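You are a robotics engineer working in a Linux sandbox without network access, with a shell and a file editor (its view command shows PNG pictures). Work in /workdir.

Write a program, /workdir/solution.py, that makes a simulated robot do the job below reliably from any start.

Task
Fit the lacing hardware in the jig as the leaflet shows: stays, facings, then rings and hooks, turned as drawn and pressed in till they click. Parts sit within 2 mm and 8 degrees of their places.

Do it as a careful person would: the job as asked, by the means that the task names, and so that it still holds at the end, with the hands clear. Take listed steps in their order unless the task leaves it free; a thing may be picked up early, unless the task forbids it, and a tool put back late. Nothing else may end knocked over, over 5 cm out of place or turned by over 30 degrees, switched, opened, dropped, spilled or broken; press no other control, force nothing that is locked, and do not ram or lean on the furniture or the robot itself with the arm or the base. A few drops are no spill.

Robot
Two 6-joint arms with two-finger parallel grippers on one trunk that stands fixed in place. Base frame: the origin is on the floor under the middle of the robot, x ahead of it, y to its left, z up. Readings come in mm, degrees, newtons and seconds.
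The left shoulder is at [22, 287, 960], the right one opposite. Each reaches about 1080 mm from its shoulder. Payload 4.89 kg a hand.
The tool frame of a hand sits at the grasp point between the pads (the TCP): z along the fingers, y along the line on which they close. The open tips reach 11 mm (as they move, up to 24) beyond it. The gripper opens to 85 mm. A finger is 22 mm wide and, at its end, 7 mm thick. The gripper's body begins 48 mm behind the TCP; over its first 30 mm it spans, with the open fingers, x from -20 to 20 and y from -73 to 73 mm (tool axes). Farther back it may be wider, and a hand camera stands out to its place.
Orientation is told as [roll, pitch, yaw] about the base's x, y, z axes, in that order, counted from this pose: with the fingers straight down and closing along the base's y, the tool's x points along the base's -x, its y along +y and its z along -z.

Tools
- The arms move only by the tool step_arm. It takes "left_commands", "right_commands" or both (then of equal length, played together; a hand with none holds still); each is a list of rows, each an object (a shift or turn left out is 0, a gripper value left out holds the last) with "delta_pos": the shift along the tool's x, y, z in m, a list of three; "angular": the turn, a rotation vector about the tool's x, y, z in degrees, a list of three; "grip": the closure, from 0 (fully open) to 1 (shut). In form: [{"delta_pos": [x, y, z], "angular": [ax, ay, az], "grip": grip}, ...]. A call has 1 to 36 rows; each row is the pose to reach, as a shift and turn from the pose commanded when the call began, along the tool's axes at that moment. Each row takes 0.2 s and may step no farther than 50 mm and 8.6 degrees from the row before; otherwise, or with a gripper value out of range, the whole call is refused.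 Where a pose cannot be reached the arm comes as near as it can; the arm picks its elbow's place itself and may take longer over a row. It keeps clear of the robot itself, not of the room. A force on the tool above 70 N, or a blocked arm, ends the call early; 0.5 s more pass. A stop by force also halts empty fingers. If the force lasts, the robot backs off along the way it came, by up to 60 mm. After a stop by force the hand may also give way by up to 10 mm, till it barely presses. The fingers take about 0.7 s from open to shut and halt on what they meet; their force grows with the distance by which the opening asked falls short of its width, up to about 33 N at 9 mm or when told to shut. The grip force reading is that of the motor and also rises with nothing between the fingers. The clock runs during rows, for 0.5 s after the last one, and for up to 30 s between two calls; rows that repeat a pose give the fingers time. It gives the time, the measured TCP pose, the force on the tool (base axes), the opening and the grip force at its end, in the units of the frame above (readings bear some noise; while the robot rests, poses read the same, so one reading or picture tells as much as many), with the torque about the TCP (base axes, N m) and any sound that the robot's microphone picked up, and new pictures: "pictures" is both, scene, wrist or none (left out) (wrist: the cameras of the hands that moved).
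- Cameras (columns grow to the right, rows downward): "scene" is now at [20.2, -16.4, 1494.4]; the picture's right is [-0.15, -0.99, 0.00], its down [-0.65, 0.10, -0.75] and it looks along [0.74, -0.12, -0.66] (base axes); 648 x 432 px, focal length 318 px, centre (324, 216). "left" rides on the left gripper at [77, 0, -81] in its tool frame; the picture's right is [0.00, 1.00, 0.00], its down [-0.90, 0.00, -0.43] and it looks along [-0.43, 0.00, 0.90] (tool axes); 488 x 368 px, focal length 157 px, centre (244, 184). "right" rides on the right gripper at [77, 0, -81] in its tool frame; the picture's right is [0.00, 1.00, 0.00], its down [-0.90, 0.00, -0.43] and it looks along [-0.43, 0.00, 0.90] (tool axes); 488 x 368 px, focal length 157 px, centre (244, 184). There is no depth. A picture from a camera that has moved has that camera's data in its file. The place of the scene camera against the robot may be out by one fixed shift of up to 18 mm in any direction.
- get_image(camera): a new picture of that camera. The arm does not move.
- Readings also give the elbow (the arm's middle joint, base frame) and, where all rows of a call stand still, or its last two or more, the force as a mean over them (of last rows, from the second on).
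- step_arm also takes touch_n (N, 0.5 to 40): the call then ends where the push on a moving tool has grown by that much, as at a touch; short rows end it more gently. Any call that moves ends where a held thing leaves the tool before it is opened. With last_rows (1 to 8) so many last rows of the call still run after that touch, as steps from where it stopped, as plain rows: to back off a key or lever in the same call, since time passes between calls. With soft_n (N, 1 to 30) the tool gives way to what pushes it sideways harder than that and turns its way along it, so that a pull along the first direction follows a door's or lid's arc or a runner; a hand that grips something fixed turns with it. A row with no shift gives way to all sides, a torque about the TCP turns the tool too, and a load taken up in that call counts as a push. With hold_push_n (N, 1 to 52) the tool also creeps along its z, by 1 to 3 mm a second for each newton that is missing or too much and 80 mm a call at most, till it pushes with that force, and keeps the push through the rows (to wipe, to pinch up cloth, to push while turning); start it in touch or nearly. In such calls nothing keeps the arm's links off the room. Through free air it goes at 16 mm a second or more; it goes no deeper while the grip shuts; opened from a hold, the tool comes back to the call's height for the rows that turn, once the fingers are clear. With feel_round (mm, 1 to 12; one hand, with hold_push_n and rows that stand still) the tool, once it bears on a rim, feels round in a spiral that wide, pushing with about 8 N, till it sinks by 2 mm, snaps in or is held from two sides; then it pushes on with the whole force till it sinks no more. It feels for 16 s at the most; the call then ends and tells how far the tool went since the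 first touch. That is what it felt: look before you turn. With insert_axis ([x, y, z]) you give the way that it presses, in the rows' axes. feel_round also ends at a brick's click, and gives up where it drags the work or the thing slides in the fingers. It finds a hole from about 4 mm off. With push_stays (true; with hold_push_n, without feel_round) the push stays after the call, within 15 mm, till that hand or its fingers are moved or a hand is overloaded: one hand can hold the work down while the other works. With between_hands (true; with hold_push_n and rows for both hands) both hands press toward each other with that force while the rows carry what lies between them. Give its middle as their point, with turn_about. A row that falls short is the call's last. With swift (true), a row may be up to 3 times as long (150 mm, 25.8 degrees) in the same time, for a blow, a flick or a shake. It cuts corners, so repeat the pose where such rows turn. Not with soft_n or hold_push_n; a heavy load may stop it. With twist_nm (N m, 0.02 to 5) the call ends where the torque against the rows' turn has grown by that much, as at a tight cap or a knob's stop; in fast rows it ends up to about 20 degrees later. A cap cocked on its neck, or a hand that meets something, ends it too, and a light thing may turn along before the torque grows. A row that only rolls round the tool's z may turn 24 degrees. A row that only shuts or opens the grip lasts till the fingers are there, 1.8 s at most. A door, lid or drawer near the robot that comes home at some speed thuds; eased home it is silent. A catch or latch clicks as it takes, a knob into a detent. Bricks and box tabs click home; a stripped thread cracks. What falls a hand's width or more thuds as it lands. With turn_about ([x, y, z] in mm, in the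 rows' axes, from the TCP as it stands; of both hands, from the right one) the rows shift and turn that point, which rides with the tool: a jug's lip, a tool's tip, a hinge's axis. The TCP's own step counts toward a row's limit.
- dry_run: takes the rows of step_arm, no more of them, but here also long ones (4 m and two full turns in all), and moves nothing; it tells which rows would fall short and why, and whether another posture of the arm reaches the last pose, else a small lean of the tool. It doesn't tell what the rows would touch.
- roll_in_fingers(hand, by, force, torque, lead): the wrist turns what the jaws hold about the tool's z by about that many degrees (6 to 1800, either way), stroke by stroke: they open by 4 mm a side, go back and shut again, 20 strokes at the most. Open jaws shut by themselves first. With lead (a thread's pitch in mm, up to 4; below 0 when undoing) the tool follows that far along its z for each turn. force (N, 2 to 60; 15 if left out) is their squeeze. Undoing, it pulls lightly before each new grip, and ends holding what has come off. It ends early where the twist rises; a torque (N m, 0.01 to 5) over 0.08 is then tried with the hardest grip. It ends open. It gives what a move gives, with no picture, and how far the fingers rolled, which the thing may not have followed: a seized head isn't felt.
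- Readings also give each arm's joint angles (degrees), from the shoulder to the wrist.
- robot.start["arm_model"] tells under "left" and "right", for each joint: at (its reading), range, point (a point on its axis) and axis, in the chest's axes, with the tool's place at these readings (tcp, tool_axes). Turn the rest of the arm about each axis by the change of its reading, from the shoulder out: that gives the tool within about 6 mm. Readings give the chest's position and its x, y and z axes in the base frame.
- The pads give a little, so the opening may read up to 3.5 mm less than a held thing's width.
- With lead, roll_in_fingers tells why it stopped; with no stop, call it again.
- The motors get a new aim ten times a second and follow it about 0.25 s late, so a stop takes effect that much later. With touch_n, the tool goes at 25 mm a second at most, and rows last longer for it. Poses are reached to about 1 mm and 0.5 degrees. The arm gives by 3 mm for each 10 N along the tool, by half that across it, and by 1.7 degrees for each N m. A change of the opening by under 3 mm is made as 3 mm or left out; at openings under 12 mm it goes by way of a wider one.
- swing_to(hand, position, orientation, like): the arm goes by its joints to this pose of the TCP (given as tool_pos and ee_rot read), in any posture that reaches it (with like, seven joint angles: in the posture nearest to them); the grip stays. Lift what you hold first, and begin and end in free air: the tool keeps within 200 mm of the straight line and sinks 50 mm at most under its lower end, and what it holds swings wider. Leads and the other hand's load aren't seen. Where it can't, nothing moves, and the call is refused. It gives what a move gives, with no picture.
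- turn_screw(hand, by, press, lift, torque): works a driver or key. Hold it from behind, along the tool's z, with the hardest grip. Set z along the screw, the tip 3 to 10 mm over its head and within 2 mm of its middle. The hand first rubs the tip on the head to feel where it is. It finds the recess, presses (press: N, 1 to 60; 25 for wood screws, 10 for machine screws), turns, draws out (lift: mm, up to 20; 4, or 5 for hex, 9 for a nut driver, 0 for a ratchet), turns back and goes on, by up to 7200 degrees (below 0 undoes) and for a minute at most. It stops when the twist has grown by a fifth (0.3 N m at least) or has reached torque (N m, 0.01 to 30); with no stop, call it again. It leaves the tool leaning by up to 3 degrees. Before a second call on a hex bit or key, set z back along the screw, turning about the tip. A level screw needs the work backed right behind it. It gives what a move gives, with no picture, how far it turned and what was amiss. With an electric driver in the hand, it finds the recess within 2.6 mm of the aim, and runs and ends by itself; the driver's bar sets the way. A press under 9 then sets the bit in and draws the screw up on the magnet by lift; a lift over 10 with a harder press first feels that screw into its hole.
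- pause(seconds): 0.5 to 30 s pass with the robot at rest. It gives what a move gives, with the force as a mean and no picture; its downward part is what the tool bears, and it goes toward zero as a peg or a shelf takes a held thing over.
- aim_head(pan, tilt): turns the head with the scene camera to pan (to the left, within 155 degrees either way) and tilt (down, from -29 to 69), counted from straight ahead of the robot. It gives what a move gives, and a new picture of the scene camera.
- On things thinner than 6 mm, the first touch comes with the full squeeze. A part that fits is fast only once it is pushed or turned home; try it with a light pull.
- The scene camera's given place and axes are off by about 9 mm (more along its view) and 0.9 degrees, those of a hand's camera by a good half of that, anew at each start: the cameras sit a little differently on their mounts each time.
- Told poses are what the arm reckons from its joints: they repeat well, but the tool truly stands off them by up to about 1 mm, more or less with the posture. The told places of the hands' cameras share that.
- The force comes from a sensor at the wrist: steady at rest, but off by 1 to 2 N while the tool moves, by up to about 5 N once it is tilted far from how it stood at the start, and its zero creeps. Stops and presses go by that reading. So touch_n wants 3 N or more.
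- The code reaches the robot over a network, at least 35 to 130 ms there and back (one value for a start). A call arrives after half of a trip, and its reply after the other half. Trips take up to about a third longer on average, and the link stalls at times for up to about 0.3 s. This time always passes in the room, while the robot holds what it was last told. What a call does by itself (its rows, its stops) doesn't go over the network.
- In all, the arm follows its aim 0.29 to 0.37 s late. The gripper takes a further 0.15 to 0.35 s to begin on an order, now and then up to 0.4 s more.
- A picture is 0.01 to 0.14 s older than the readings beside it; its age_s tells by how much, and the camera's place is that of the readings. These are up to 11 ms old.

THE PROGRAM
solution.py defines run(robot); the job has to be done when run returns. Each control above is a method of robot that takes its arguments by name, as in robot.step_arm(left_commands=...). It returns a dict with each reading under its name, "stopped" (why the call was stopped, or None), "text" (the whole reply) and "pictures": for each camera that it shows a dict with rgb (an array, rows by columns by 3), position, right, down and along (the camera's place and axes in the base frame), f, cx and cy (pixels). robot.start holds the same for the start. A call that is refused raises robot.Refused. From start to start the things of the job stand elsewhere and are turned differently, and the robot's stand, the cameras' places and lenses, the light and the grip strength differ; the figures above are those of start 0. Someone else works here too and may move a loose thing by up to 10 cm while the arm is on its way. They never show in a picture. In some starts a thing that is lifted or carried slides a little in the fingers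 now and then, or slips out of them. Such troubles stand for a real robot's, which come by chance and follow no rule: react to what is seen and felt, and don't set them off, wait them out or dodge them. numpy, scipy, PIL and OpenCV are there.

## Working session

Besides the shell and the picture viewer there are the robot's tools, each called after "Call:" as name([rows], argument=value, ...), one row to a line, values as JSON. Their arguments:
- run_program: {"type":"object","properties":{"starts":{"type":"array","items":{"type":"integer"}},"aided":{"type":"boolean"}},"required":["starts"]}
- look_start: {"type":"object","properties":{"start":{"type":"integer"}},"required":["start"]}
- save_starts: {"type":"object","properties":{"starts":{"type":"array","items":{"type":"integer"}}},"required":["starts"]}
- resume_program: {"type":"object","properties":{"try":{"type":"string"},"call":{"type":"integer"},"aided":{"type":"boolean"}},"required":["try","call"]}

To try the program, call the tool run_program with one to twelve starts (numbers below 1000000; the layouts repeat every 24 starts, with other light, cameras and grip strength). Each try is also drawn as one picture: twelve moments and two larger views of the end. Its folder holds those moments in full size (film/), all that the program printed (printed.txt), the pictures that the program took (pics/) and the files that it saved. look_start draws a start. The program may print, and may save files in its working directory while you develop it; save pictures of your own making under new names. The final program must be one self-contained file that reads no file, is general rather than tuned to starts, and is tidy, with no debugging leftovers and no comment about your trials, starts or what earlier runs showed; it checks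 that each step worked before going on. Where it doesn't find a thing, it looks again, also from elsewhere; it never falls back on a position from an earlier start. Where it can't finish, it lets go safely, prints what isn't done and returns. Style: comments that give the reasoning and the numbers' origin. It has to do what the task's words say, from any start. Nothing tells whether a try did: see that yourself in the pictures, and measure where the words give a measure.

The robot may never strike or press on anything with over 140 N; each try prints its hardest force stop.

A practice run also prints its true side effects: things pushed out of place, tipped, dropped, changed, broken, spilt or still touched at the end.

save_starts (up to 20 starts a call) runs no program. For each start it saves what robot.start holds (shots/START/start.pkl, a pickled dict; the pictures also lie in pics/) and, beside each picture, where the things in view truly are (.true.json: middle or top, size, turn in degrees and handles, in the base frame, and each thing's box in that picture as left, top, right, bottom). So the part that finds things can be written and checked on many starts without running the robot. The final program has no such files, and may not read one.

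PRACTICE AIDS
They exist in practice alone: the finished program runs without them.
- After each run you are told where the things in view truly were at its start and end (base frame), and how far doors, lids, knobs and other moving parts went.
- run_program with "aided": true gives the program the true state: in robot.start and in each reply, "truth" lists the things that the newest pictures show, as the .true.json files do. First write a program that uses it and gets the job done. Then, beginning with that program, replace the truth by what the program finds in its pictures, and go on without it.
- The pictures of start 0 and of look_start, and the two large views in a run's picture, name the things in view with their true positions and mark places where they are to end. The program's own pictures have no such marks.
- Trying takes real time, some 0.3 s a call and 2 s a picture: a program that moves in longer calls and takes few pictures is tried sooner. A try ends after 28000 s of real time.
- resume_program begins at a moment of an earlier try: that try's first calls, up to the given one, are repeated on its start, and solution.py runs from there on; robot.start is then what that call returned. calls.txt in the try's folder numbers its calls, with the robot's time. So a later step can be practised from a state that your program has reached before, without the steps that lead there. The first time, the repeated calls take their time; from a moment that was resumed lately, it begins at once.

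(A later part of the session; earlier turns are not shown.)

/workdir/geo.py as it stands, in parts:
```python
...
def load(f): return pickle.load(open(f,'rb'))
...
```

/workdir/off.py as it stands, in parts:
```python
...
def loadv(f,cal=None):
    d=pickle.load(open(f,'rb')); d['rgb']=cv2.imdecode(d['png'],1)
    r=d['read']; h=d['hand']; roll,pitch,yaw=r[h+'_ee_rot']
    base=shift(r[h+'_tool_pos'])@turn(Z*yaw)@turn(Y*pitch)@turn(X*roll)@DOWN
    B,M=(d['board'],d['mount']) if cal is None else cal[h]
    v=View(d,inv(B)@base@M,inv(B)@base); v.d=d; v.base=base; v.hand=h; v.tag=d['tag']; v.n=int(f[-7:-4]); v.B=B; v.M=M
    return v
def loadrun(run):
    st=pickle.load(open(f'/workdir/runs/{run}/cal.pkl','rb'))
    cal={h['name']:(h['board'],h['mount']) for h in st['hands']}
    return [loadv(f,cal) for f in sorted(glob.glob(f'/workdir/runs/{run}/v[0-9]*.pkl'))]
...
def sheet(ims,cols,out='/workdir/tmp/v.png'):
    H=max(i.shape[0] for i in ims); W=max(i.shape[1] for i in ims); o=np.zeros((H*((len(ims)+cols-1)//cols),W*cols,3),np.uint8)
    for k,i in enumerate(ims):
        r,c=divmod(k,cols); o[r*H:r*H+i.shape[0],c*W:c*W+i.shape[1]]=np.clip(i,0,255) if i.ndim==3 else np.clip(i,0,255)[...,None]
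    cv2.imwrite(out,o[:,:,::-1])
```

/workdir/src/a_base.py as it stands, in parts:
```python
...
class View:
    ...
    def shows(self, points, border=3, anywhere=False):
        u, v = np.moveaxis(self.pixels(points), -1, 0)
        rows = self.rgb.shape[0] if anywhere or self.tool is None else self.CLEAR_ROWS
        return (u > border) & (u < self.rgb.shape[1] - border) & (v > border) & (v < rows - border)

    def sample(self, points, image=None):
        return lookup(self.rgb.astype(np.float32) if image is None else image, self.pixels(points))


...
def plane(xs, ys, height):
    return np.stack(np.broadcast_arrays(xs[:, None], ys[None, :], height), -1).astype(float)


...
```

Call:
run_program(starts=[3,2,0,4], aided=true)

```text
start 3: the program ran to its end; ended at 148 s after 68 calls; force stops 0; side effects: none; picture: runs/010_start3/film.png
truly, at the start (base frame, mm): white backing stay middle [648.0, 171.0, 777.0], turned -90.0 degrees; leather facing middle [599.0, 171.0, 777.0], turned -90.0 degrees; white backing stay middle [716.0, 171.0, 777.0], turned 90.0 degrees; leather facing middle [765.0, 171.0, 777.0], turned 90.0 degrees; brass lace ring middle [550.0, -321.0, 766.0], turned 63.0 degrees; brass lace ring middle [617.0, -307.0, 778.0], turned -90.0 degrees; brass lace ring middle [575.0, -39.0, 768.0], turned -7.0 degrees; brass lace ring middle [765.0, -395.0, 769.0], turned 45.0 degrees; brass lace ring middle [567.0, -126.0, 765.0], turned 64.0 degrees; brass lace ring middle [571.0, -257.0, 765.0], turned -23.0 degrees; silver speed hook middle [674.0, -205.0, 774.0], turned -34.0 degrees; silver speed hook middle [705.0, -403.0, 766.0], turned 145.0 degrees; silver speed hook middle [624.0, -398.0, 766.0],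 turned -37.0 degrees; black locking hook middle [700.0, -308.0, 780.0], turned 138.0 degrees; black locking hook middle [745.0, -343.0, 780.0], turned -90.0 degrees; setting jig middle [682.0, -70.0, 778.0], turned -90.0 degrees
truly, at the end (base frame, mm): white backing stay middle [640.0, -78.0, 787.0], turned -89.0 degrees; leather facing middle [640.0, -71.0, 790.0], turned -90.0 degrees; white backing stay middle [725.0, -71.0, 788.0], turned 91.0 degrees; leather facing middle [725.0, -74.0, 790.0], turned 90.0 degrees; brass lace ring middle [575.0, -39.0, 768.0], turned -7.0 degrees; brass lace ring middle [567.0, -126.0, 765.0], turned 64.0 degrees; brass lace ring middle [571.0, -257.0, 765.0], turned -23.0 degrees; brass lace ring middle [793.0, -140.0, 765.0], turned -59.0 degrees; setting jig middle [682.0, -70.0, 778.0], turned -90.0 degrees; hardware kit board middle [682.0, -45.0, 769.0], turned -90.0 degrees; boot tongue middle [914.0, -83.0, 868.0], turned to -0.0 degrees (shut 0.0, open 75.0); boot upper middle [919.0, -81.0, 827.0], turned -86.0 degrees; pen middle [860.0, 140.0, 765.0], turned -10.0 degrees; count key middle [910.0, -285.0, 816.0], slid to -0.0 (shut 0.0, open 6.0); sticker backing card middle [865.0, 260.0, 761.0], turned -90.0 degrees; bundle ticket middle [1020.0, 125.0, 760.0], turned 0.0 degrees
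truly, parts that move: boot tongue turns from 0 (shut) to 75 (open) degrees: -0 at the start, -0 to -0 on the way, -0 at the end; count key slides from 0 (shut) to 6 (open) mm: -0 at the start, -0 to -0 on the way, -0 at the end
, 90.0, 0)]
facing -1 rack [ -0.17  -0.01  -0.   -71.83 242.12  18.5 ] 8
touch False
[108] at [-72.59 273.82  38.69] F [0.7, 0.4, 0.7] [-0.04, 0.09, 0.02] w 38.4 0.1 None {}
[109] grip [-72.59 273.92  38.69] F [0.4, 0.4, 0.4] [-0.06, 0.07, 0.01] w 28.1 37.0 None {}
[111] up [-73.28 274.32  69.19] F [1.1, 0.2, -0.7] [-0.03, 0.15, 0.0] w 28.1 37.2 None {}
held [ 0.42  0.01 -0.31  0.46 -0.21  0.3 ] 4
[116] over [-32.97  32.49  53.07] F [0.7, 0.3, 0.2] [-0.03, 0.09, 0.01] w 28.1 37.1 None {}
held [ 0.1   0.01  1.    1.6  -0.15  0.26] 3
jig [-0.   -0.    0.7   0.9  -0.2   1.59] 6
miss [ 0.2   0.11  0.05 -0.15 -0.16  3.41]
touch False miss [-0.1   0.12  0.05 -0.35 -0.26  1.98]
[119] down [-33.17  31.39  52.57] F [0.4, -0.6, 1.4] [-0.07, 0.03, 0.0] w 28.1 37.1 None {}
strip [-0.11  0.12  0.75  0.5  -0.39  3.61] 2
[121] open [-32.97  32.29  51.47] F [1.2, 0.4, 0.6] [-0.06, 0.14, 0.0] w 38.4 0.0 None {}
strip [-0.79  0.11  0.34  0.02 -1.66  3.79] 2
strip [-1.48  0.11  0.32 -0.03 -2.78  5.74] 2
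[('white backing stay', array([-42.41,  -8.4 ,  26.87]), -89.0, 2), ('leather facing', array([-42.4 ,  -1.4 ,  29.87]), -90.0, 2), ('white backing stay', array([42.6 , -1.47, 27.86]), 91.0, 6), ('leather facing', array([ 82.78, 240.5 ,  16.87]), 90.0, 0)]
facing 1 rack [ -0.17   0.01   0.03  72.02 242.2   18.84] 8
touch False
[130] at [ 73.72 274.81  39.67] F [1.1, 0.3, -0.1] [-0.04, 0.13, 0.02] w 38.4 0.0 None {}
[132] grip [ 73.61 274.81  39.57] F [0.6, 0.1, 0.1] [-0.01, 0.08, 0.02] w 27.7 37.0 None {}
[134] up [ 73.92 274.21  69.47] F [0.2, 0.1, -1.2] [0.0, 0.01, -0.02] w 27.7 37.0 None {}
held [ 0. -0. -0.  0. -0. -0.] 0
[138] over [32.03 31.54 53.56] F [1.2, 0.2, -0.1] [-0.05, 0.14, 0.02] w 27.7 37.2 None {}
held [ 0.35 -0.   -1.23 -1.32 -4.9  -1.18] 2
jig [-0.    0.   -0.71 -0.04 -1.26  3.21] 3
miss [ 0.25  0.11 -0.26 -0.72 -0.08  2.67]
touch False miss [0.35 0.11 0.34 0.46 0.05 0.6 ]
[143] down [33.53 35.34 54.36] F [0.3, -0.4, 0.1] [0.09, 0.02, 0.01] w 27.7 36.9 None {}
strip [-1.02  0.1   0.04  0.8  -2.86  6.77] 3
[145] open [33.53 35.24 54.46] F [0.5, -0.5, 0.1] [0.08, 0.05, 0.01] w 38.4 0.1 None {}
strip [-1.77  0.1   0.01  0.87 -5.48  6.66] 2
strip [ 0.62  0.1   0.13  0.76 -2.49  0.74] 5
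[('white backing stay', array([-42.41,  -8.4 ,  26.87]), -89.0, 2), ('leather facing', array([-42.4 ,  -1.4 ,  29.87]), -90.0, 2), ('white backing stay', array([42.6 , -1.47, 27.86]), 91.0, 5), ('leather facing', array([42.6 , -4.47, 29.86]), 90.0, 5)]
STATE strips.pkl time 147.9

start 2: the program ran to its end; ended at 140 s after 68 calls; force stops 0; side effects: none; picture: runs/010_start2/film.png
truly, at the start (base frame, mm): white backing stay middle [648.0, 321.0, 777.0], turned -90.0 degrees; leather facing middle [599.0, 321.0, 777.0], turned -90.0 degrees; white backing stay middle [716.0, 321.0, 777.0], turned 90.0 degrees; leather facing middle [765.0, 321.0, 777.0], turned 90.0 degrees; brass lace ring middle [561.0, -100.0, 768.0], turned -57.0 degrees; brass lace ring middle [621.0, -236.0, 765.0], turned 54.0 degrees; brass lace ring middle [617.0, -157.0, 778.0], turned -90.0 degrees; brass lace ring middle [617.0, -193.0, 778.0], turned -90.0 degrees; brass lace ring middle [662.0, -85.0, 778.0], turned -90.0 degrees; brass lace ring middle [697.0, -243.0, 765.0], turned 97.0 degrees; brass lace ring middle [662.0, -157.0, 778.0], turned -90.0 degrees; brass lace ring middle [662.0, -193.0, 778.0], turned -90.0 degrees; silver speed hook middle [700.0, -121.0, 779.0], turned -90.0 degrees; silver speed hook middle [570.0, -161.0, 766.0], turned 83.0 degrees; silver speed hook middle [766.0, -57.0, 774.0], turned -99.0 degrees; black locking hook middle [577.0, -236.0, 767.0], turned 88.0 degrees
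truly, at the end (base frame, mm): white backing stay middle [640.0, 79.0, 785.0], turned -90.0 degrees; leather facing middle [639.0, 81.0, 789.0], turned -90.0 degrees; white backing stay middle [723.0, 80.0, 788.0], turned 90.0 degrees; leather facing middle [724.0, 79.0, 791.0], turned 90.0 degrees; brass lace ring middle [561.0, -100.0, 768.0], turned -57.0 degrees; brass lace ring middle [621.0, -236.0, 765.0], turned 54.0 degrees; brass lace ring middle [617.0, -157.0, 778.0], turned -90.0 degrees; brass lace ring middle [617.0, -193.0, 778.0], turned -90.0 degrees; brass lace ring middle [662.0, -85.0, 778.0], turned -90.0 degrees; brass lace ring middle [662.0, -157.0, 778.0], turned -90.0 degrees; brass lace ring middle [662.0, -193.0, 778.0], turned -90.0 degrees; silver speed hook middle [791.0, 65.0, 770.0], turned -126.0 degrees; silver speed hook middle [793.0, 19.0, 769.0], turned -25.0 degrees; black locking hook middle [577.0, -236.0, 767.0], turned 88.0 degrees; setting jig middle [682.0, 80.0, 778.0], turned -90.0 degrees; hardware kit board middle [682.0, 105.0, 769.0], turned -90.0 degrees
 [ -0.22  -0.01  -0.04 -72.46 241.65  18.69] 8
touch False
[102] at [-73.33 273.22  38.88] F [-0.1, -0.2, 0.4] [0.04, 0.0, 0.02] w 37.8 0.0 None {}
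[103] grip [-73.33 273.22  38.98] F [-0.2, -0.1, 0.1] [0.03, -0.01, 0.02] w 28.2 27.6 None {}
[105] up [-73.33 273.36  69.58] F [0.1, -0.1, -0.5] [0.04, 0.04, -0.01] w 28.2 27.5 None {}
held [-0.2   0.   -0.04  1.   -0.17  0.93] 4
[109] over [-33.4   32.54  52.81] F [0.3, -0.2, 0.0] [0.04, 0.05, 0.01] w 28.2 28.2 None {}
held [ 0.23 -0.08  0.44  1.21  0.11  0.03] 7
jig [ 0.    0.   -0.49 -0.12  1.25  3.98] 6
miss [ 0.05  0.01 -0.12 -0.4   0.14  2.79]
touch False miss [ 0.05  0.01 -0.12 -0.3   0.04  1.69]
[113] down [-33.3   33.54  54.91] F [0.0, -0.4, -0.6] [0.06, 0.0, 0.01] w 28.2 27.9 None {}
strip [-0.06 -0.06 -0.32 -0.13  1.41  5.92] 7
[116] open [-33.3   33.64  54.11] F [0.0, -0.4, 0.2] [0.06, 0.0, 0.01] w 37.8 0.0 None {}
strip [ 0.23 -0.16 -0.09 -0.31  1.37  1.95] 5
strip [ 0.77 -0.22 -0.12 -0.28  1.08  1.84] 9
[('white backing stay', array([-42.4 ,  -1.82,  24.46]), -90.0, 0), ('leather facing', array([-43.41,   0.18,  28.45]), -90.0, 2), ('white backing stay', array([40.59, -0.6 , 27.46]), 90.0, 6), ('leather facing', array([ 81.96, 240.5 ,  16.14]), 90.0, 0)]
facing 1 rack [ -0.38   0.01  -0.05  71.52 242.64  19.1 ] 8
touch False
[124] at [ 72.76 275.    39.19] F [0.0, -0.1, 0.3] [0.03, 0.0, 0.02] w 37.8 0.0 None {}
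[126] grip [ 72.76 275.    39.09] F [0.1, -0.2, 0.1] [0.03, 0.0, 0.03] w 28.2 27.9 None {}
[127] up [ 72.86 274.64  68.99] F [-0.1, -0.1, -0.6] [0.02, -0.01, -0.01] w 28.2 27.7 None {}
held [ 0.89 -0.03 -1.04 -0.48 -0.95  0.31] 6
[132] over [32.9  32.72 53.32] F [0.7, -0.4, 1.4] [0.06, 0.01, 0.01] w 28.2 27.9 None {}
held [ 0.4  -0.02 -1.54 -1.21 -0.13 -0.67] 5
jig [-0.    0.   -0.55 -0.57  1.31  2.47] 4
miss [ 0.12 -0.02 -0.04  0.5  -0.26  2.26]
touch False miss [ 0.02 -0.03 -0.04  0.59  0.6   1.22]
[135] down [33.   33.92 53.52] F [-0.3, 0.0, 0.0] [-0.01, -0.02, 0.0] w 28.2 27.4 None {}
strip [ 0.25 -0.03 -0.31  0.45  1.05  3.76] 6
[137] open [33.   33.92 53.52] F [-0.3, -0.1, -0.1] [0.02, -0.03, 0.02] w 37.8 0.0 None {}
strip [ 0.51 -0.02 -0.5   0.74  1.14  3.55] 6
strip [ 0.59  0.02 -0.47  0.62  1.06  3.48] 8
[('white backing stay', array([-42.4 ,  -1.82,  24.46]), -90.0, 0), ('leather facing', array([-43.41,   0.18,  28.45]), -90.0, 2), ('white backing stay', array([40.59, -0.6 , 27.46]), 90.0, 6), ('leather facing', array([41.59, -1.59, 30.47]), 90.0, 6)]
STATE strips.pkl time 139.8

start 0: the program ran to its end; ended at 144 s after 68 calls; force stops 0; side effects: none; picture: runs/010_start0/film.png
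truly, at the start (base frame, mm): white backing stay middle [698.0, 121.0, 777.0], turned -90.0 degrees; leather facing middle [649.0, 121.0, 777.0], turned -90.0 degrees; white backing stay middle [766.0, 121.0, 777.0], turned 90.0 degrees; leather facing middle [815.0, 121.0, 777.0], turned 90.0 degrees; brass lace ring middle [634.0, -164.0, 768.0], turned -49.0 degrees; brass lace ring middle [621.0, -444.0, 765.0], turned 170.0 degrees; brass lace ring middle [834.0, -171.0, 768.0], turned 78.0 degrees; brass lace ring middle [712.0, -321.0, 778.0], turned -90.0 degrees; brass lace ring middle [695.0, -455.0, 768.0], turned -80.0 degrees; brass lace ring middle [840.0, -394.0, 767.0], turned 97.0 degrees; silver speed hook middle [626.0, -364.0, 767.0], turned 152.0 degrees; silver speed hook middle [625.0, -322.0, 767.0], turned 174.0 degrees; silver speed hook middle [751.0, -393.0, 779.0], turned -90.0 degrees; silver speed hook middle [848.0, -335.0, 769.0], turned -47.0 degrees; silver speed hook middle [632.0, -55.0, 774.0], turned 96.0 degrees; black locking hook middle [688.0, -255.0, 775.0], turned 26.0 degrees
truly, at the end (base frame, mm): white backing stay middle [691.0, -130.0, 787.0], turned -89.0 degrees; leather facing middle [690.0, -121.0, 790.0], turned -90.0 degrees; white backing stay middle [775.0, -121.0, 785.0], turned 90.0 degrees; leather facing middle [774.0, -121.0, 788.0], turned 90.0 degrees; brass lace ring middle [636.0, -161.0, 768.0], turned -56.0 degrees; brass lace ring middle [621.0, -444.0, 765.0], turned 170.0 degrees; brass lace ring middle [830.0, -170.0, 768.0], turned 74.0 degrees; silver speed hook middle [827.0, -95.0, 774.0], turned -95.0 degrees; silver speed hook middle [632.0, -55.0, 774.0], turned 96.0 degrees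; setting jig middle [732.0, -120.0, 778.0], turned -90.0 degrees; hardware kit board middle [732.0, -95.0, 769.0], turned -90.0 degrees; boot upper middle [969.0, -131.0, 827.0], turned -86.0 degrees; pen middle [910.0, 90.0, 765.0], turned -10.0 degrees; count key middle [960.0, -335.0, 816.0], slid to -0.0 (shut 0.0, open 6.0); sticker backing card middle [915.0, 210.0, 761.0], turned -90.0 degrees; bundle ticket middle [1070.0, 75.0, 760.0], turned 0.0 degrees
truly, parts that move: count key slides from 0 (shut) to 6 (open) mm: -0 at the start, -0 to -0 on the way, -0 at the end
6  -0.01  -0.15 -71.77 242.52  18.8 ] 8
touch False
[106] at [-73.71 274.17  39.89] F [-0.4, -0.5, 0.2] [0.07, -0.07, 0.02] w 38.5 0.1 None {}
[107] grip [-73.71 274.17  39.89] F [-0.5, -0.1, 0.2] [0.04, -0.08, 0.02] w 27.6 32.5 None {}
[109] up [-72.53 274.46  69.29] F [-0.4, -0.1, -0.3] [0.03, -0.05, 0.01] w 27.6 33.0 None {}
held [ 0.07 -0.    1.02  1.08 -2.14  0.39] 4
[113] over [-32.48  34.59  53.25] F [-0.7, 0.5, 0.2] [-0.06, -0.09, 0.02] w 27.6 33.2 None {}
held [-0.37 -0.    1.04  0.9  -2.46  0.32] 3
jig [-0.   -0.    0.02  0.24 -0.27  0.16] 7
miss [-0.06  0.06 -0.2  -0.26  0.38  2.95]
touch False miss [-0.06  0.06 -0.2  -0.46  0.19  2.25]
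[117] down [-32.68  34.29  51.65] F [-0.5, 0.0, 1.3] [-0.02, -0.12, 0.0] w 27.6 33.2 None {}
strip [-1.36  0.06  0.03 -0.19  1.68  2.45] 2
[119] open [-32.47  34.19  50.55] F [-0.3, 0.0, 0.5] [0.01, -0.05, 0.01] w 38.5 0.0 None {}
strip [-0.68  0.06  0.36  0.35 -0.14  2.63] 2
strip [-0.36  0.06  0.26  0.21  3.31 -0.82] 3
[('white backing stay', array([-41.45, -10.48,  26.93]), -89.0, 2), ('leather facing', array([-42.43,  -1.48,  29.93]), -90.0, 2), ('white backing stay', array([42.57, -1.65, 24.99]), 90.0, 0), ('leather facing', array([ 83.04, 240.28,  17.08]), 90.0, 0)]
facing 1 rack [ -0.38   0.02   0.    72.27 241.78  19.21] 8
touch False
[128] at [ 73.29 273.79  39.98] F [-0.1, -0.1, 0.9] [0.02, -0.02, 0.01] w 38.5 0.1 None {}
[130] grip [ 73.19 273.79  39.88] F [0.0, -0.1, 0.7] [0.03, 0.0, 0.01] w 28.0 32.9 None {}
[131] up [ 73.67 273.88  69.48] F [-0.6, 0.1, -0.2] [0.0, -0.09, 0.0] w 28.0 32.5 None {}
held [ 0.71 -0.1  -1.05 -1.06  0.06  0.22] 6
[136] over [33.32 32.17 53.19] F [-0.4, 0.2, 0.5] [-0.03, -0.06, 0.03] w 28.0 33.1 None {}
held [ 0.34 -0.09 -0.98 -1.18  0.17 -0.61] 8
jig [-0.    0.   -0.15 -0.59 -0.01  2.81] 1
miss [ 0.15 -0.13 -0.14 -0.07  0.13  2.2 ]
touch False miss [ 0.15 -0.13 -0.14 -0.17  0.33  1.  ]
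[139] down [32.32 32.17 53.69] F [-0.6, -0.3, 0.3] [0.04, -0.1, 0.0] w 28.0 32.5 None {}
strip [ 0.4  -0.15 -0.06 -0.48  0.06  3.79] 7
[141] open [32.32 32.17 53.79] F [-0.8, -0.2, 0.4] [0.03, -0.13, 0.0] w 38.5 0.0 None {}
strip [ 0.34 -0.08 -0.07 -0.3  -0.01  0.31] 5
strip [ 0.4  -0.05 -0.04 -0.34 -0.06  0.28] 12
[('white backing stay', array([-41.45, -10.48,  26.93]), -89.0, 2), ('leather facing', array([-42.43,  -1.48,  29.93]), -90.0, 2), ('white backing stay', array([42.57, -1.65, 24.99]), 90.0, 0), ('leather facing', array([41.57, -1.64, 27.99]), 90.0, 0)]
STATE strips.pkl time 144.2

start 4: the program crashed; ended at 110 s after 48 calls; force stops 0; side effects: none; picture: runs/010_start4/film.png
truly, at the start (base frame, mm): white backing stay middle [698.0, 221.0, 777.0], turned -90.0 degrees; leather facing middle [649.0, 221.0, 777.0], turned -90.0 degrees; white backing stay middle [766.0, 221.0, 777.0], turned 90.0 degrees; leather facing middle [815.0, 221.0, 777.0], turned 90.0 degrees; brass lace ring middle [851.0, -278.0, 768.0], turned 133.0 degrees; brass lace ring middle [619.0, -59.0, 765.0], turned -58.0 degrees; brass lace ring middle [667.0, -293.0, 778.0], turned -90.0 degrees; brass lace ring middle [712.0, -185.0, 778.0], turned -90.0 degrees; brass lace ring middle [607.0, -217.0, 765.0], turned 101.0 degrees; brass lace ring middle [819.0, -326.0, 768.0], turned 7.0 degrees; silver speed hook middle [750.0, -185.0, 779.0], turned -90.0 degrees; silver speed hook middle [607.0, -292.0, 766.0], turned -128.0 degrees; silver speed hook middle [688.0, -330.0, 768.0], turned -93.0 degrees; silver speed hook middle [638.0, -155.0, 774.0], turned 68.0 degrees; black locking hook middle [604.0, -13.0, 767.0], turned 109.0 degrees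; black locking hook middle [768.0, -337.0, 768.0], turned -61.0 degrees
truly, at the end (base frame, mm): white backing stay middle [691.0, -35.0, 787.0], turned -90.0 degrees; leather facing middle [672.0, 98.0, 789.0], turned -92.0 degrees; white backing stay middle [774.0, -21.0, 785.0], turned 90.0 degrees; leather facing middle [815.0, 221.0, 777.0], turned 90.0 degrees; black locking hook middle [604.0, -13.0, 767.0], turned 109.0 degrees; setting jig middle [732.0, -20.0, 778.0], turned -90.0 degrees; hardware kit board middle [732.0, 5.0, 769.0], turned -90.0 degrees; pen middle [910.0, 190.0, 765.0], turned -10.0 degrees; boot tongue middle [964.0, -33.0, 868.0], turned to -0.0 degrees (shut 0.0, open 75.0); boot upper middle [969.0, -31.0, 827.0], turned -86.0 degrees; sticker backing card middle [915.0, 310.0, 761.0], turned -90.0 degrees; count key middle [960.0, -235.0, 816.0], slid to -0.0 (shut 0.0, open 6.0); detector switch middle [968.0, 300.0, 796.0], slid to 0.0 (shut 0.0, open 16.0)
truly, parts that move: boot tongue turns from 0 (shut) to 75 (open) degrees: -0 at the start, -0 to -0 on the way, -0 at the end; count key slides from 0 (shut) to 6 (open) mm: -0 at the start, -0 to -0 on the way, -0 at the end; detector switch slides from 0 (shut) to 16 (open) mm: 0 at the start, 0 to 0 on the way, 0 at the end
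p [ 24.17 273.92  69.31] F [-0.3, -0.1, -0.6] [0.03, -0.03, 0.0] w 27.8 43.4 None {}
held [ 0.23  0.   -1.11 -1.08 -5.69  0.43] 5
[90] over [32.71 37.65 53.31] F [-0.6, -0.6, -0.7] [0.08, -0.07, 0.02] w 27.8 43.1 None {}
held [ 0.13 -0.02 -0.99 -1.19 -5.65  0.36] 8
jig [0. 0. 0. 0. 0. 0.] 0
miss [-0.14 -0.01  0.09  0.13 -0.34  4.49]
touch True miss [-0.14 -0.01  0.09 -0.07 -0.24  1.59]
[94] down [32.71 37.55 47.91] F [-0.7, -0.2, 0.6] [0.07, -0.07, 0.03] w 27.8 43.6 stopped in row 10 (left hand): the force on the tool changed {}
strip [-0.13 -0.01  0.06 -0.03 -0.24  1.6 ] 8
[97] open [32.71 37.45 47.91] F [0.0, -0.1, 0.1] [0.03, 0.0, 0.03] w 38.5 0.1 None {}
strip [-0.01  0.01 -0.05 -0.05 -0.22  0.71] 8
strip [-0.07  0.01 -0.07 -0.02 -0.14  0.69] 16
[('white backing stay', array([-40.73, -14.87,  26.6 ]), -89.0, 2), ('leather facing', array([-83.53, 241.  ,  16.71]), -90.0, 0), ('white backing stay', array([42.23, -0.61, 24.6 ]), 90.0, 0), ('leather facing', array([ 82.47, 241.52,  16.69]), 90.0, 0)]
facing -1 rack [ -0.11  -0.01  -0.02 -72.37 241.86  19.02] 8
touch False
[105] at [-73.13 273.92  39.32] F [-0.6, 0.4, 0.8] [-0.04, -0.09, 0.03] w 38.5 0.0 None {}
[107] grip [-73.03 274.02  39.42] F [-0.5, 0.4, 0.8] [-0.03, -0.06, 0.01] w 28.1 43.5 None {}
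[108] up [-73.63 273.81  69.52] F [-0.3, -0.1, -0.5] [0.02, -0.04, 0.0] w 28.1 43.9 None {}
held [ 0.63  0.    0.58  0.85 -0.46  0.24] 4
Traceback (most recent call last):
  File "solution.py", line 656, in run
    for side in (-1, 1): strip_test(job, kind, side)
                         ~~~~~~~~~~^^^^^^^^^^^^^^^^^
  File "solution.py", line 628, in strip_test
    h.travel(shift(Z * 30) @ seat @ inv(held))
    ~~~~~~~~^^^^^^^^^^^^^^^^^^^^^^^^^^^^^^^^^^
  File "solution.py", line 444, in travel
    self.move(*stations, **options)
    ~~~~~~~~~^^^^^^^^^^^^^^^^^^^^^^
  File "solution.py", line 420, in move
    return self.play(poses[1:] + poses[-1:] * rest, **options)
           ~~~~~~~~~^^^^^^^^^^^^^^^^^^^^^^^^^^^^^^^^^^^^^^^^^^
  File "solution.py", line 403, in play
    raise Trouble(f"the {self.name} arm was stopped: {self.job.reply['stopped']}")
<run_path>.Trouble: the left arm was stopped: stopped in row 7 (left hand): the held thing left the tool; the commanded pose is now the measured one
```

```bash
cd /workdir; cat runs/010_start3/printed.txt | cut -c1-330
```

```text
left [ -0.    -0.01   0.04 682.41 -69.57 760.13] [ 0.23 -0.27 -0.   -0.17  3.93  4.81]
right [  0.03  -0.08  -0.06 682.06 -70.05 759.76] [-0.63  0.55 -0.16 -2.11  4.01 -0.22]
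STATE cal.pkl time 48.9
stay -1 rack [ -0.04   0.    -0.01 -22.88 242.16  18.19] 8
touch False
[59] at [-23.89 274.38  38.99] F [0.2, 0.2, -0.3] [-0.02, 0.02, 0.02] w 38.0 0.0 None {}
[61] grip [-23.79 274.48  38.89] F [0.5, 0.1, 0.7] [0.0, 0.07, 0.01] w 27.7 36.8 None {}
[63] up [-24.08 274.58  68.89] F [-0.1, -0.1, -0.8] [0.02, -0.02, -0.01] w 27.7 37.2 None {}
held [-0.  0.  0.  0.  0.  0.] 0
[67] over [-32.27  32.19  53.47] F [0.7, -0.4, -0.1] [0.07, 0.09, 0.02] w 27.7 36.9 None {}
held [-0.  0.  0.  0. -0.  0.] 0
jig [-0.   -0.    0.1  -0.13  0.02 -0.02] 7
miss [-0.1  -0.29 -0.05  0.29  0.29  4.69]
touch True miss [-0.1   0.21 -0.15 -0.14  0.19  1.58]
[72] down [-32.47  32.19  48.37] F [1.2, 0.5, 0.6] [-0.06, 0.1, -0.02] w 27.7 37.0 stopped in row 10 (left hand): the force on the tool changed {}
strip [-0.1   0.21 -0.04 -0.27  0.05  1.55] 0
[74] open [-32.47  32.09  48.37] F [1.1, 0.3, 0.2] [-0.02, 0.14, 0.02] w 38.4 0.1 None {}
strip [-1.54  0.22  0.73  0.58 -6.63  2.88] 5
strip [-1.33  0.08  0.72  0.65 -6.64  2.69] 11
[('white backing stay', array([-42.41,  -8.4 ,  26.87]), -89.0, 2), ('leather facing', array([-83.21, 240.63,  16.89]), -90.0, 0), ('white backing stay', array([ 33.78, 240.54,  16.88]), 90.0, 0), ('leather facing', array([ 82.78, 240.5 ,  16.87]), 90.0, 0)]
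stay 1 rack [ -0.04   0.    -0.01  22.97 242.07  18.06] 8
touch False
[82] at [ 24.11 274.15  38.88] F [0.9, 0.2, 0.1] [-0.02, 0.12, 0.02] w 38.4 0.0 None {}
[84] grip [ 25.01 274.25  38.78] F [0.9, 0.2, 0.3] [-0.04, 0.12, 0.02] w 27.7 37.0 None {}
[86] up [ 24.52 274.04  68.68] F [1.4, 0.1, -0.6] [-0.02, 0.19, -0.01] w 27.7 36.1 None {}
held [-0. -0.  0.  0.  0.  0.] 0
[90] over [32.03 31.84 53.36] F [0.6, -0.2, -0.1] [0.05, 0.07, 0.03] w 27.7 36.5 None {}
held [ 0.97 -0.   -1.36 -1.77 -6.92 -0.2 ] 2
jig [0. 0. 0. 0. 0. 0.] 0
miss [ 0.07  0.3  -0.01  0.38 -0.27  4.53]
touch False miss [-0.13  0.29 -0.01  0.28  0.16  1.76]
[97] down [33.53 39.54 48.06] F [1.0, 0.5, 0.5] [-0.17, 0.09, 0.01] w 27.7 37.5 None {}
strip [-1.26  0.28  0.53  0.99  0.76  2.4 ] 7
[99] open [33.43 39.34 47.76] F [1.0, 0.1, 0.1] [0.0, 0.12, 0.01] w 38.4 0.1 None {}
strip [-0.28  0.28  0.59  0.74  0.39  1.54] 7
strip [-0.29  0.21  0.63  0.85  0.36  1.53] 15
[('white backing stay', array([-42.41,  -8.4 ,  26.87]), -89.0, 2), ('leather facing', array([-83.21, 240.63,  16.89]), -90.0, 0), ('white backing stay', array([42.6 , -1.47, 27.86]), 91.0, 6), ('leather facing', array([ 82.78, 240.5 ,  16.87]), 90.0, 0)]
facing -1 rack [ -0.17  -0.01  -0.   -71.83 242.12  18.5 ] 8
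touch False
[108] at [-72.59 273.82  38.69] F [0.7, 0.4, 0.7] [-0.04, 0.09, 0.02] w 38.4 0.1 None {}
[109] grip [-72.59 273.92  38.69] F [0.4, 0.4, 0.4] [-0.06, 0.07, 0.01] w 28.1 37.0 None {}
[111] up [-73.28 274.32  69.19] F [1.1, 0.2, -0.7] [-0.03, 0.15, 0.0] w 28.1 37.2 None {}
held [ 0.42  0.01 -0.31  0.46 -0.21  0.3 ] 4
[116] over [-32.97  32.49  53.07] F [0.7, 0.3, 0.2] [-0.03, 0.09, 0.01] w 28.1 37.1 None {}
held [ 0.1   0.01  1.    1.6  -0.15  0.26] 3
jig [-0.   -0.    0.7   0.9  -0.2   1.59] 6
miss [ 0.2   0.11  0.05 -0.15 -0.16  3.41]
touch False miss [-0.1   0.12  0.05 -0.35 -0.26  1.98]
[119] down [-33.17  31.39  52.57] F [0.4, -0.6, 1.4] [-0.07, 0.03, 0.0] w 28.1 37.1 None {}
strip [-0.11  0.12  0.75  0.5  -0.39  3.61] 2
[121] open [-32.97  32.29  51.47] F [1.2, 0.4, 0.6] [-0.06, 0.14, 0.0] w 38.4 0.0 None {}
strip [-0.79  0.11  0.34  0.02 -1.66  3.79] 2
strip [-1.48  0.11  0.32 -0.03 -2.78  5.74] 2
[('white backing stay', array([-42.41,  -8.4 ,  26.87]), -89.0, 2), ('leather facing', array([-42.4 ,  -1.4 ,  29.87]), -90.0, 2), ('white backing stay', array([42.6 , -1.47, 27.86]), 91.0, 6), ('leather facing', array([ 82.78, 240.5 ,  16.87]), 90.0, 0)]
facing 1 rack [ -0.17   0.01   0.03  72.02 242.2   18.84] 8
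touch False
[130] at [ 73.72 274.81  39.67] F [1.1, 0.3, -0.1] [-0.04, 0.13, 0.02] w 38.4 0.0 None {}
[132] grip [ 73.61 274.81  39.57] F [0.6, 0.1, 0.1] [-0.01, 0.08, 0.02] w 27.7 37.0 None {}
[134] up [ 73.92 274.21  69.47] F [0.2, 0.1, -1.2] [0.0, 0.01, -0.02] w 27.7 37.0 None {}
held [ 0. -0. -0.  0. -0. -0.] 0
[138] over [32.03 31.54 53.56] F [1.2, 0.2, -0.1] [-0.05, 0.14, 0.02] w 27.7 37.2 None {}
held [ 0.35 -0.   -1.23 -1.32 -4.9  -1.18] 2
jig [-0.    0.   -0.71 -0.04 -1.26  3.21] 3
miss [ 0.25  0.11 -0.26 -0.72 -0.08  2.67]
touch False miss [0.35 0.11 0.34 0.46 0.05 0.6 ]
[143] down [33.53 35.34 54.36] F [0.3, -0.4, 0.1] [0.09, 0.02, 0.01] w 27.7 36.9 None {}
strip [-1.02  0.1   0.04  0.8  -2.86  6.77] 3
[145] open [33.53 35.24 54.46] F [0.5, -0.5, 0.1] [0.08, 0.05, 0.01] w 38.4 0.1 None {}
strip [-1.77  0.1   0.01  0.87 -5.48  6.66] 2
strip [ 0.62  0.1   0.13  0.76 -2.49  0.74] 5
[('white backing stay', array([-42.41,  -8.4 ,  26.87]), -89.0, 2), ('leather facing', array([-42.4 ,  -1.4 ,  29.87]), -90.0, 2), ('white backing stay', array([42.6 , -1.47, 27.86]), 91.0, 5), ('leather facing', array([42.6 , -4.47, 29.86]), 90.0, 5)]
STATE strips.pkl time 147.9
```

```bash
cd /workdir; cat runs/010_start4/printed.txt | cut -c1-200 | head -32; cat > tmp/t7.py <<'E'
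from off import *
ims=[]
for a in sys.argv[3:]:
    run,ns=a.split(':')
    for n in ns.split(','):
        v=loadv(f'runs/{run}/v{int(n):03d}.pkl'); im=cv2.resize(v.rgb,None,fx=float(sys.argv[1]),fy=float(sys.argv[1]),interpolation=cv2.INTER_CUBIC); cv2.putText(im,f'{run} {n}',(3,14),0,.5,(255,0,0),1); ims.append(im)
sheet(ims,int(sys.argv[2]))
E
python3 tmp/t7.py 1.3 3 010_start3:15,16,17,18,20,28 010_start4:22,23,28
```

```text
left [ -0.02  -0.01  -0.18 731.78 -20.27 760.4 ] [  0.24  -0.02   0.06   0.87  -0.85 -11.19]
right [  0.04   0.01  -0.09 732.57 -19.75 761.15] [-0.26  0.25 -0.19 -3.47  1.05 -3.61]
STATE cal.pkl time 48.8
stay -1 rack [  0.01  -0.01  -0.08 -23.45 242.14  18.37] 8
touch False
[59] at [-23.93 274.08  39.41] F [-0.9, -0.1, 0.7] [0.02, -0.12, 0.01] w 37.7 0.1 None {}
[60] grip [-23.93 274.08  39.41] F [-0.7, 0.1, 0.7] [-0.03, -0.1, 0.02] w 27.4 44.1 None {}
[62] up [-24.33 273.76  68.91] F [-0.6, -0.1, -0.7] [0.03, -0.08, 0.0] w 27.4 43.9 None {}
held [ 0. -0. -0.  0. -0. -0.] 0
[66] over [-32.87  32.04  53.02] F [-0.1, -0.7, 0.2] [0.1, -0.01, 0.02] w 27.4 43.7 None {}
held [ 0. -0.  0.  0. -0. -0.] 0
jig [ 0.   -0.    0.02  0.11  0.08  0.27] 7
miss [ 0.12  0.01 -0.04 -0.8   0.12  4.71]
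touch False miss [ 0.02  0.01 -0.04  0.2  -0.22  1.67]
[70] down [-31.97  31.85  48.82] F [-0.9, -0.1, 0.5] [-0.02, -0.13, 0.01] w 27.4 43.4 None {}
strip [ 0.02  0.01 -0.02  0.31 -0.15  1.94] 0
[73] open [-32.07  31.75  47.72] F [-0.9, 0.1, 0.2] [-0.01, -0.11, 0.02] w 38.1 0.0 None {}
strip [-1.13  0.01  0.79  0.9  10.88  1.45] 3
strip [-1.41  0.04  2.52  1.89 10.4   2.27] 2
[('white backing stay', array([-40.73, -14.87,  26.6 ]), -89.0, 2), ('leather facing', array([-83.53, 241.  ,  16.71]), -90.0, 0), ('white backing stay', array([ 33.47, 241.36,  16.69]), 90.0, 0), ('l
stay 1 rack [  0.02  -0.     0.05  22.59 242.    18.31] 8
touch False
[81] at [ 24.27 274.23  39.21] F [-0.6, -0.1, 0.6] [0.02, -0.1, 0.02] w 38.1 0.1 None {}
[82] grip [ 24.27 274.23  39.21] F [-0.8, -0.3, 0.5] [0.03, -0.12, 0.02] w 27.8 43.6 None {}
[84] up [ 24.17 273.92  69.31] F [-0.3, -0.1, -0.6] [0.03, -0.03, 0.0] w 27.8 43.4 None {}
held [ 0.23  0.   -1.11 -1.08 -5.69  0.43] 5
[90] over [32.71 37.65 53.31] F [-0.6, -0.6, -0.7] [0.08, -0.07, 0.02] w 27.8 43.1 None {}
held [ 0.13 -0.02 -0.99 -1.19 -5.65  0.36] 8
jig [0. 0. 0. 0. 0. 0.] 0
miss [-0.14 -0.01  0.09  0.13 -0.34  4.49]
touch True miss [-0.14 -0.01  0.09 -0.07 -0.24  1.59]
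[94] down [32.71 37.55 47.91] F [-0.7, -0.2, 0.6] [0.07, -0.07, 0.03] w 27.8 43.6 stopped in row 10 (left hand): the force on the tool changed {}
```

View /workdir/tmp/v.png

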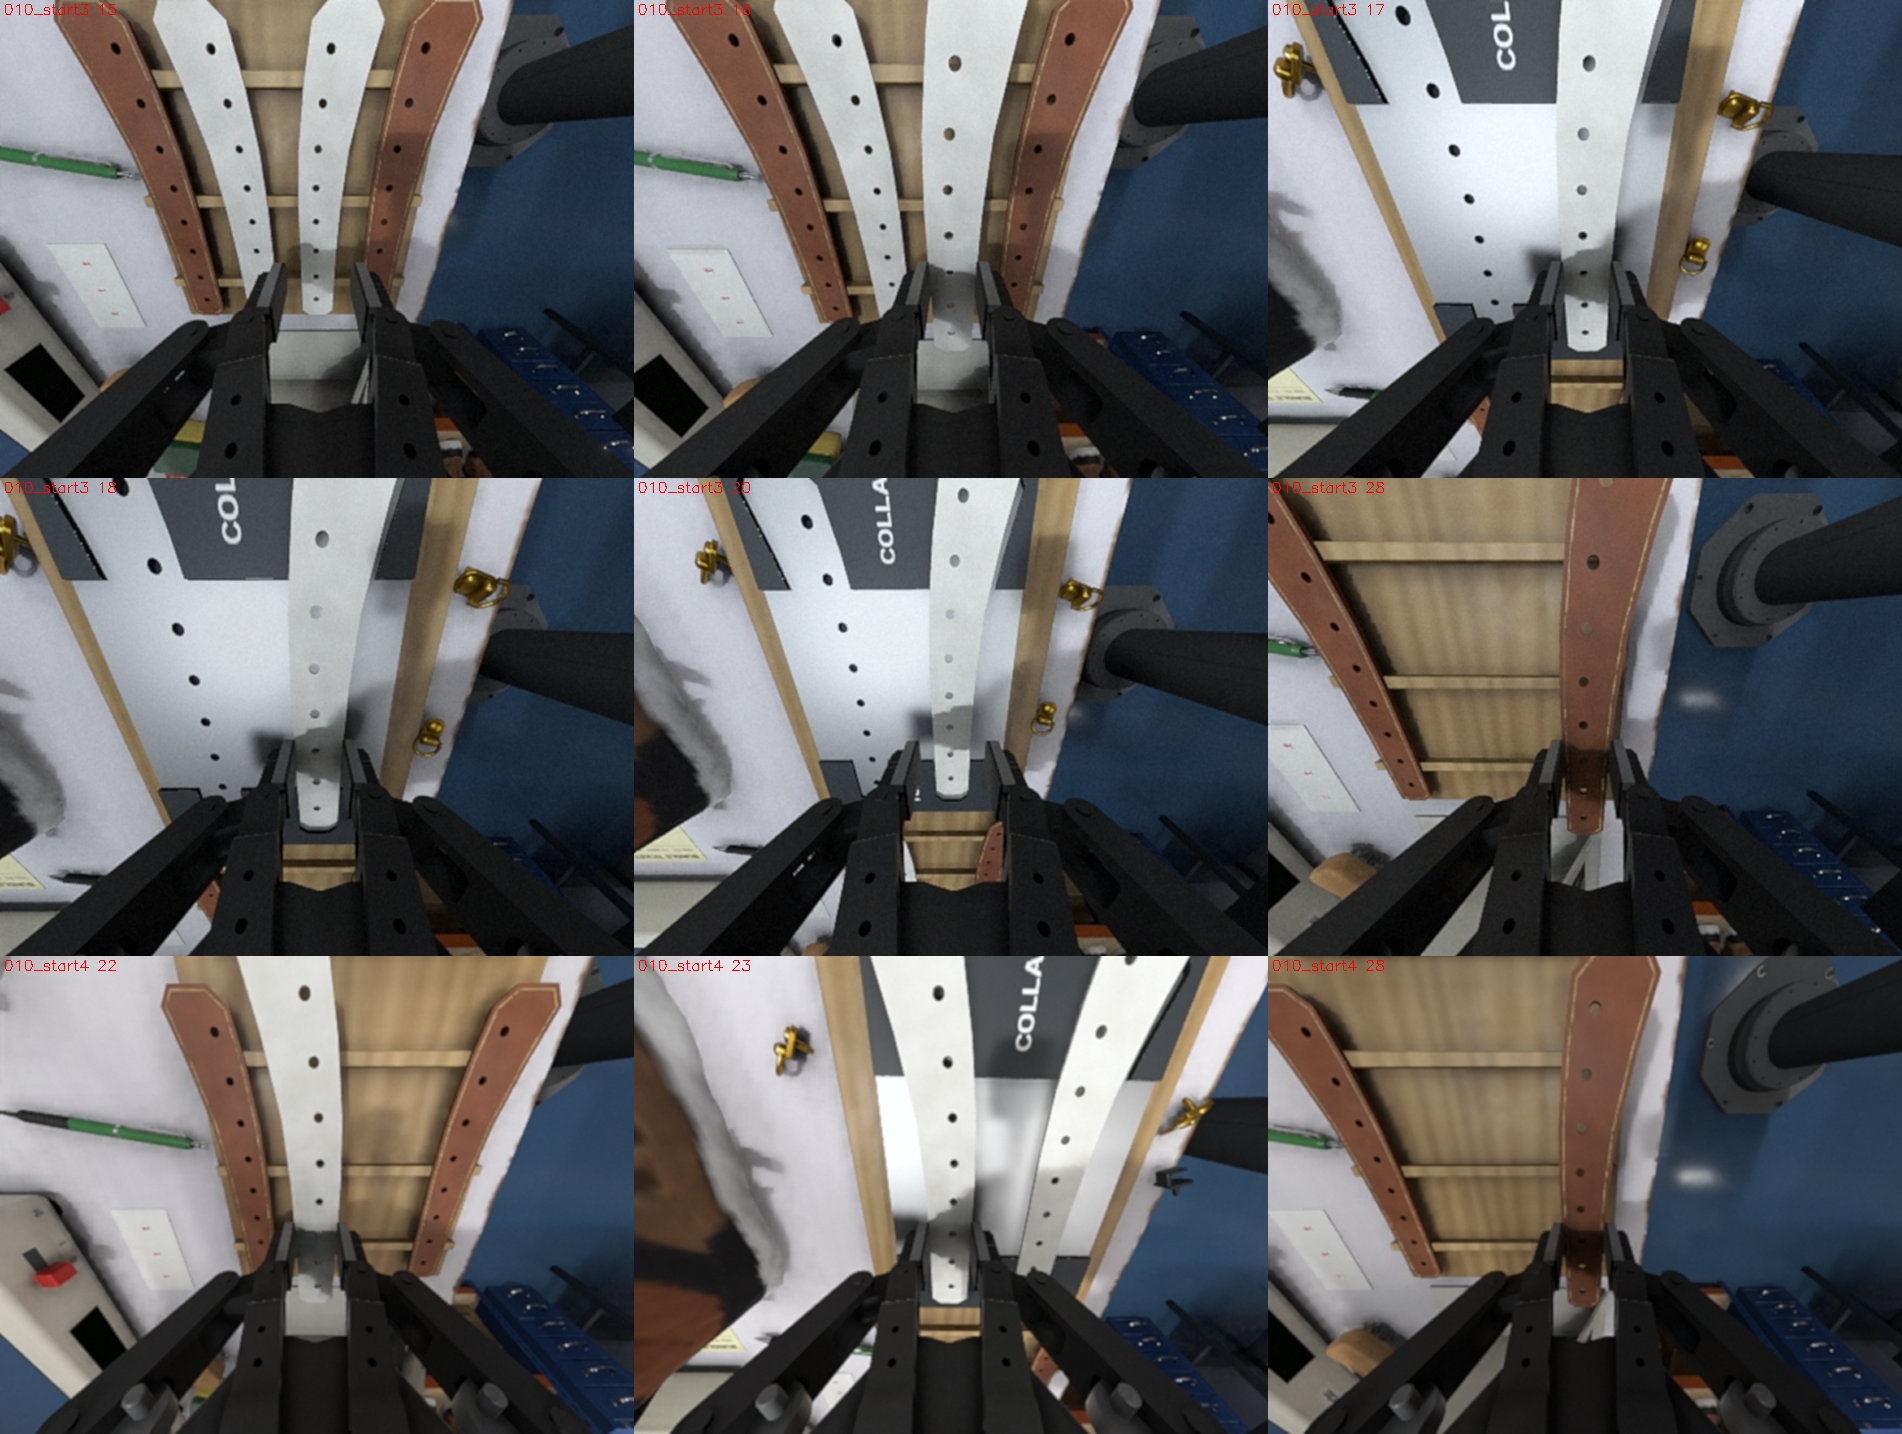

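```bash
cd /workdir; python3 - <<'E'
from off import *
seen={}
for run,B in (('009_start3',(682,-70,760)),('009_start8',(832,80,760)),('010_start4',(732,-20,760)),('010_start2',(682,80,760))):
    for f in sorted(glob.glob(f'runs/{run}/v0*.pkl')):
        for o in pickle.load(open(f,'rb'))['read'].get('truth') or []:
            if any(k in o['name'] for k in ('lace ring','hook','stay','facing')): continue
            c=np.array(o.get('centre',o.get('top')))-B
            seen.setdefault((o['name'],tuple(c.round(-1))),(c,o.get('size'),o.get('yaw'),o.get('foot_top_z')))
for k,v in sorted(seen.items(),key=lambda a:a[1][0][0]): print(k[0],*v)
V=loadrun('009_start3')
ims=[]
for v in V[14:24]:
    P=plane(np.arange(260,-160,-.75),np.arange(260,-480,-.75),0); im=v.sample(P)*v.shows(P)[...,None]; ims.append(im)
s=np.array(ims); n=(s.sum(-1)>0).sum(0)[...,None]; im=s.sum(0)/np.maximum(n,1)
im[::67,::4]=(0,255,0); im[::4,::67]=(0,255,0)
sheet([im],1)
E
```

```text
hardware kit board [ 0. 25.  9.] [660.0, 200.0, 19.0] -90.0 [760.0, 779.0]
setting jig [ 0.  0. 18.] [230.0, 144.0, 20.0] -90.0 [768.0, 788.0]
boot upper [ 138. -584.   67.] [295.0, 119.0, 134.0] -2.0 [760.0, 894.0]
pen [178. 210.   5.] [142.0, 12.0, 10.0] -10.0 [760.0, 770.0]
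sticker backing card [183. 330.   1.] [100.0, 50.0, 1.0] -90.0 [760.0, 761.0]
```

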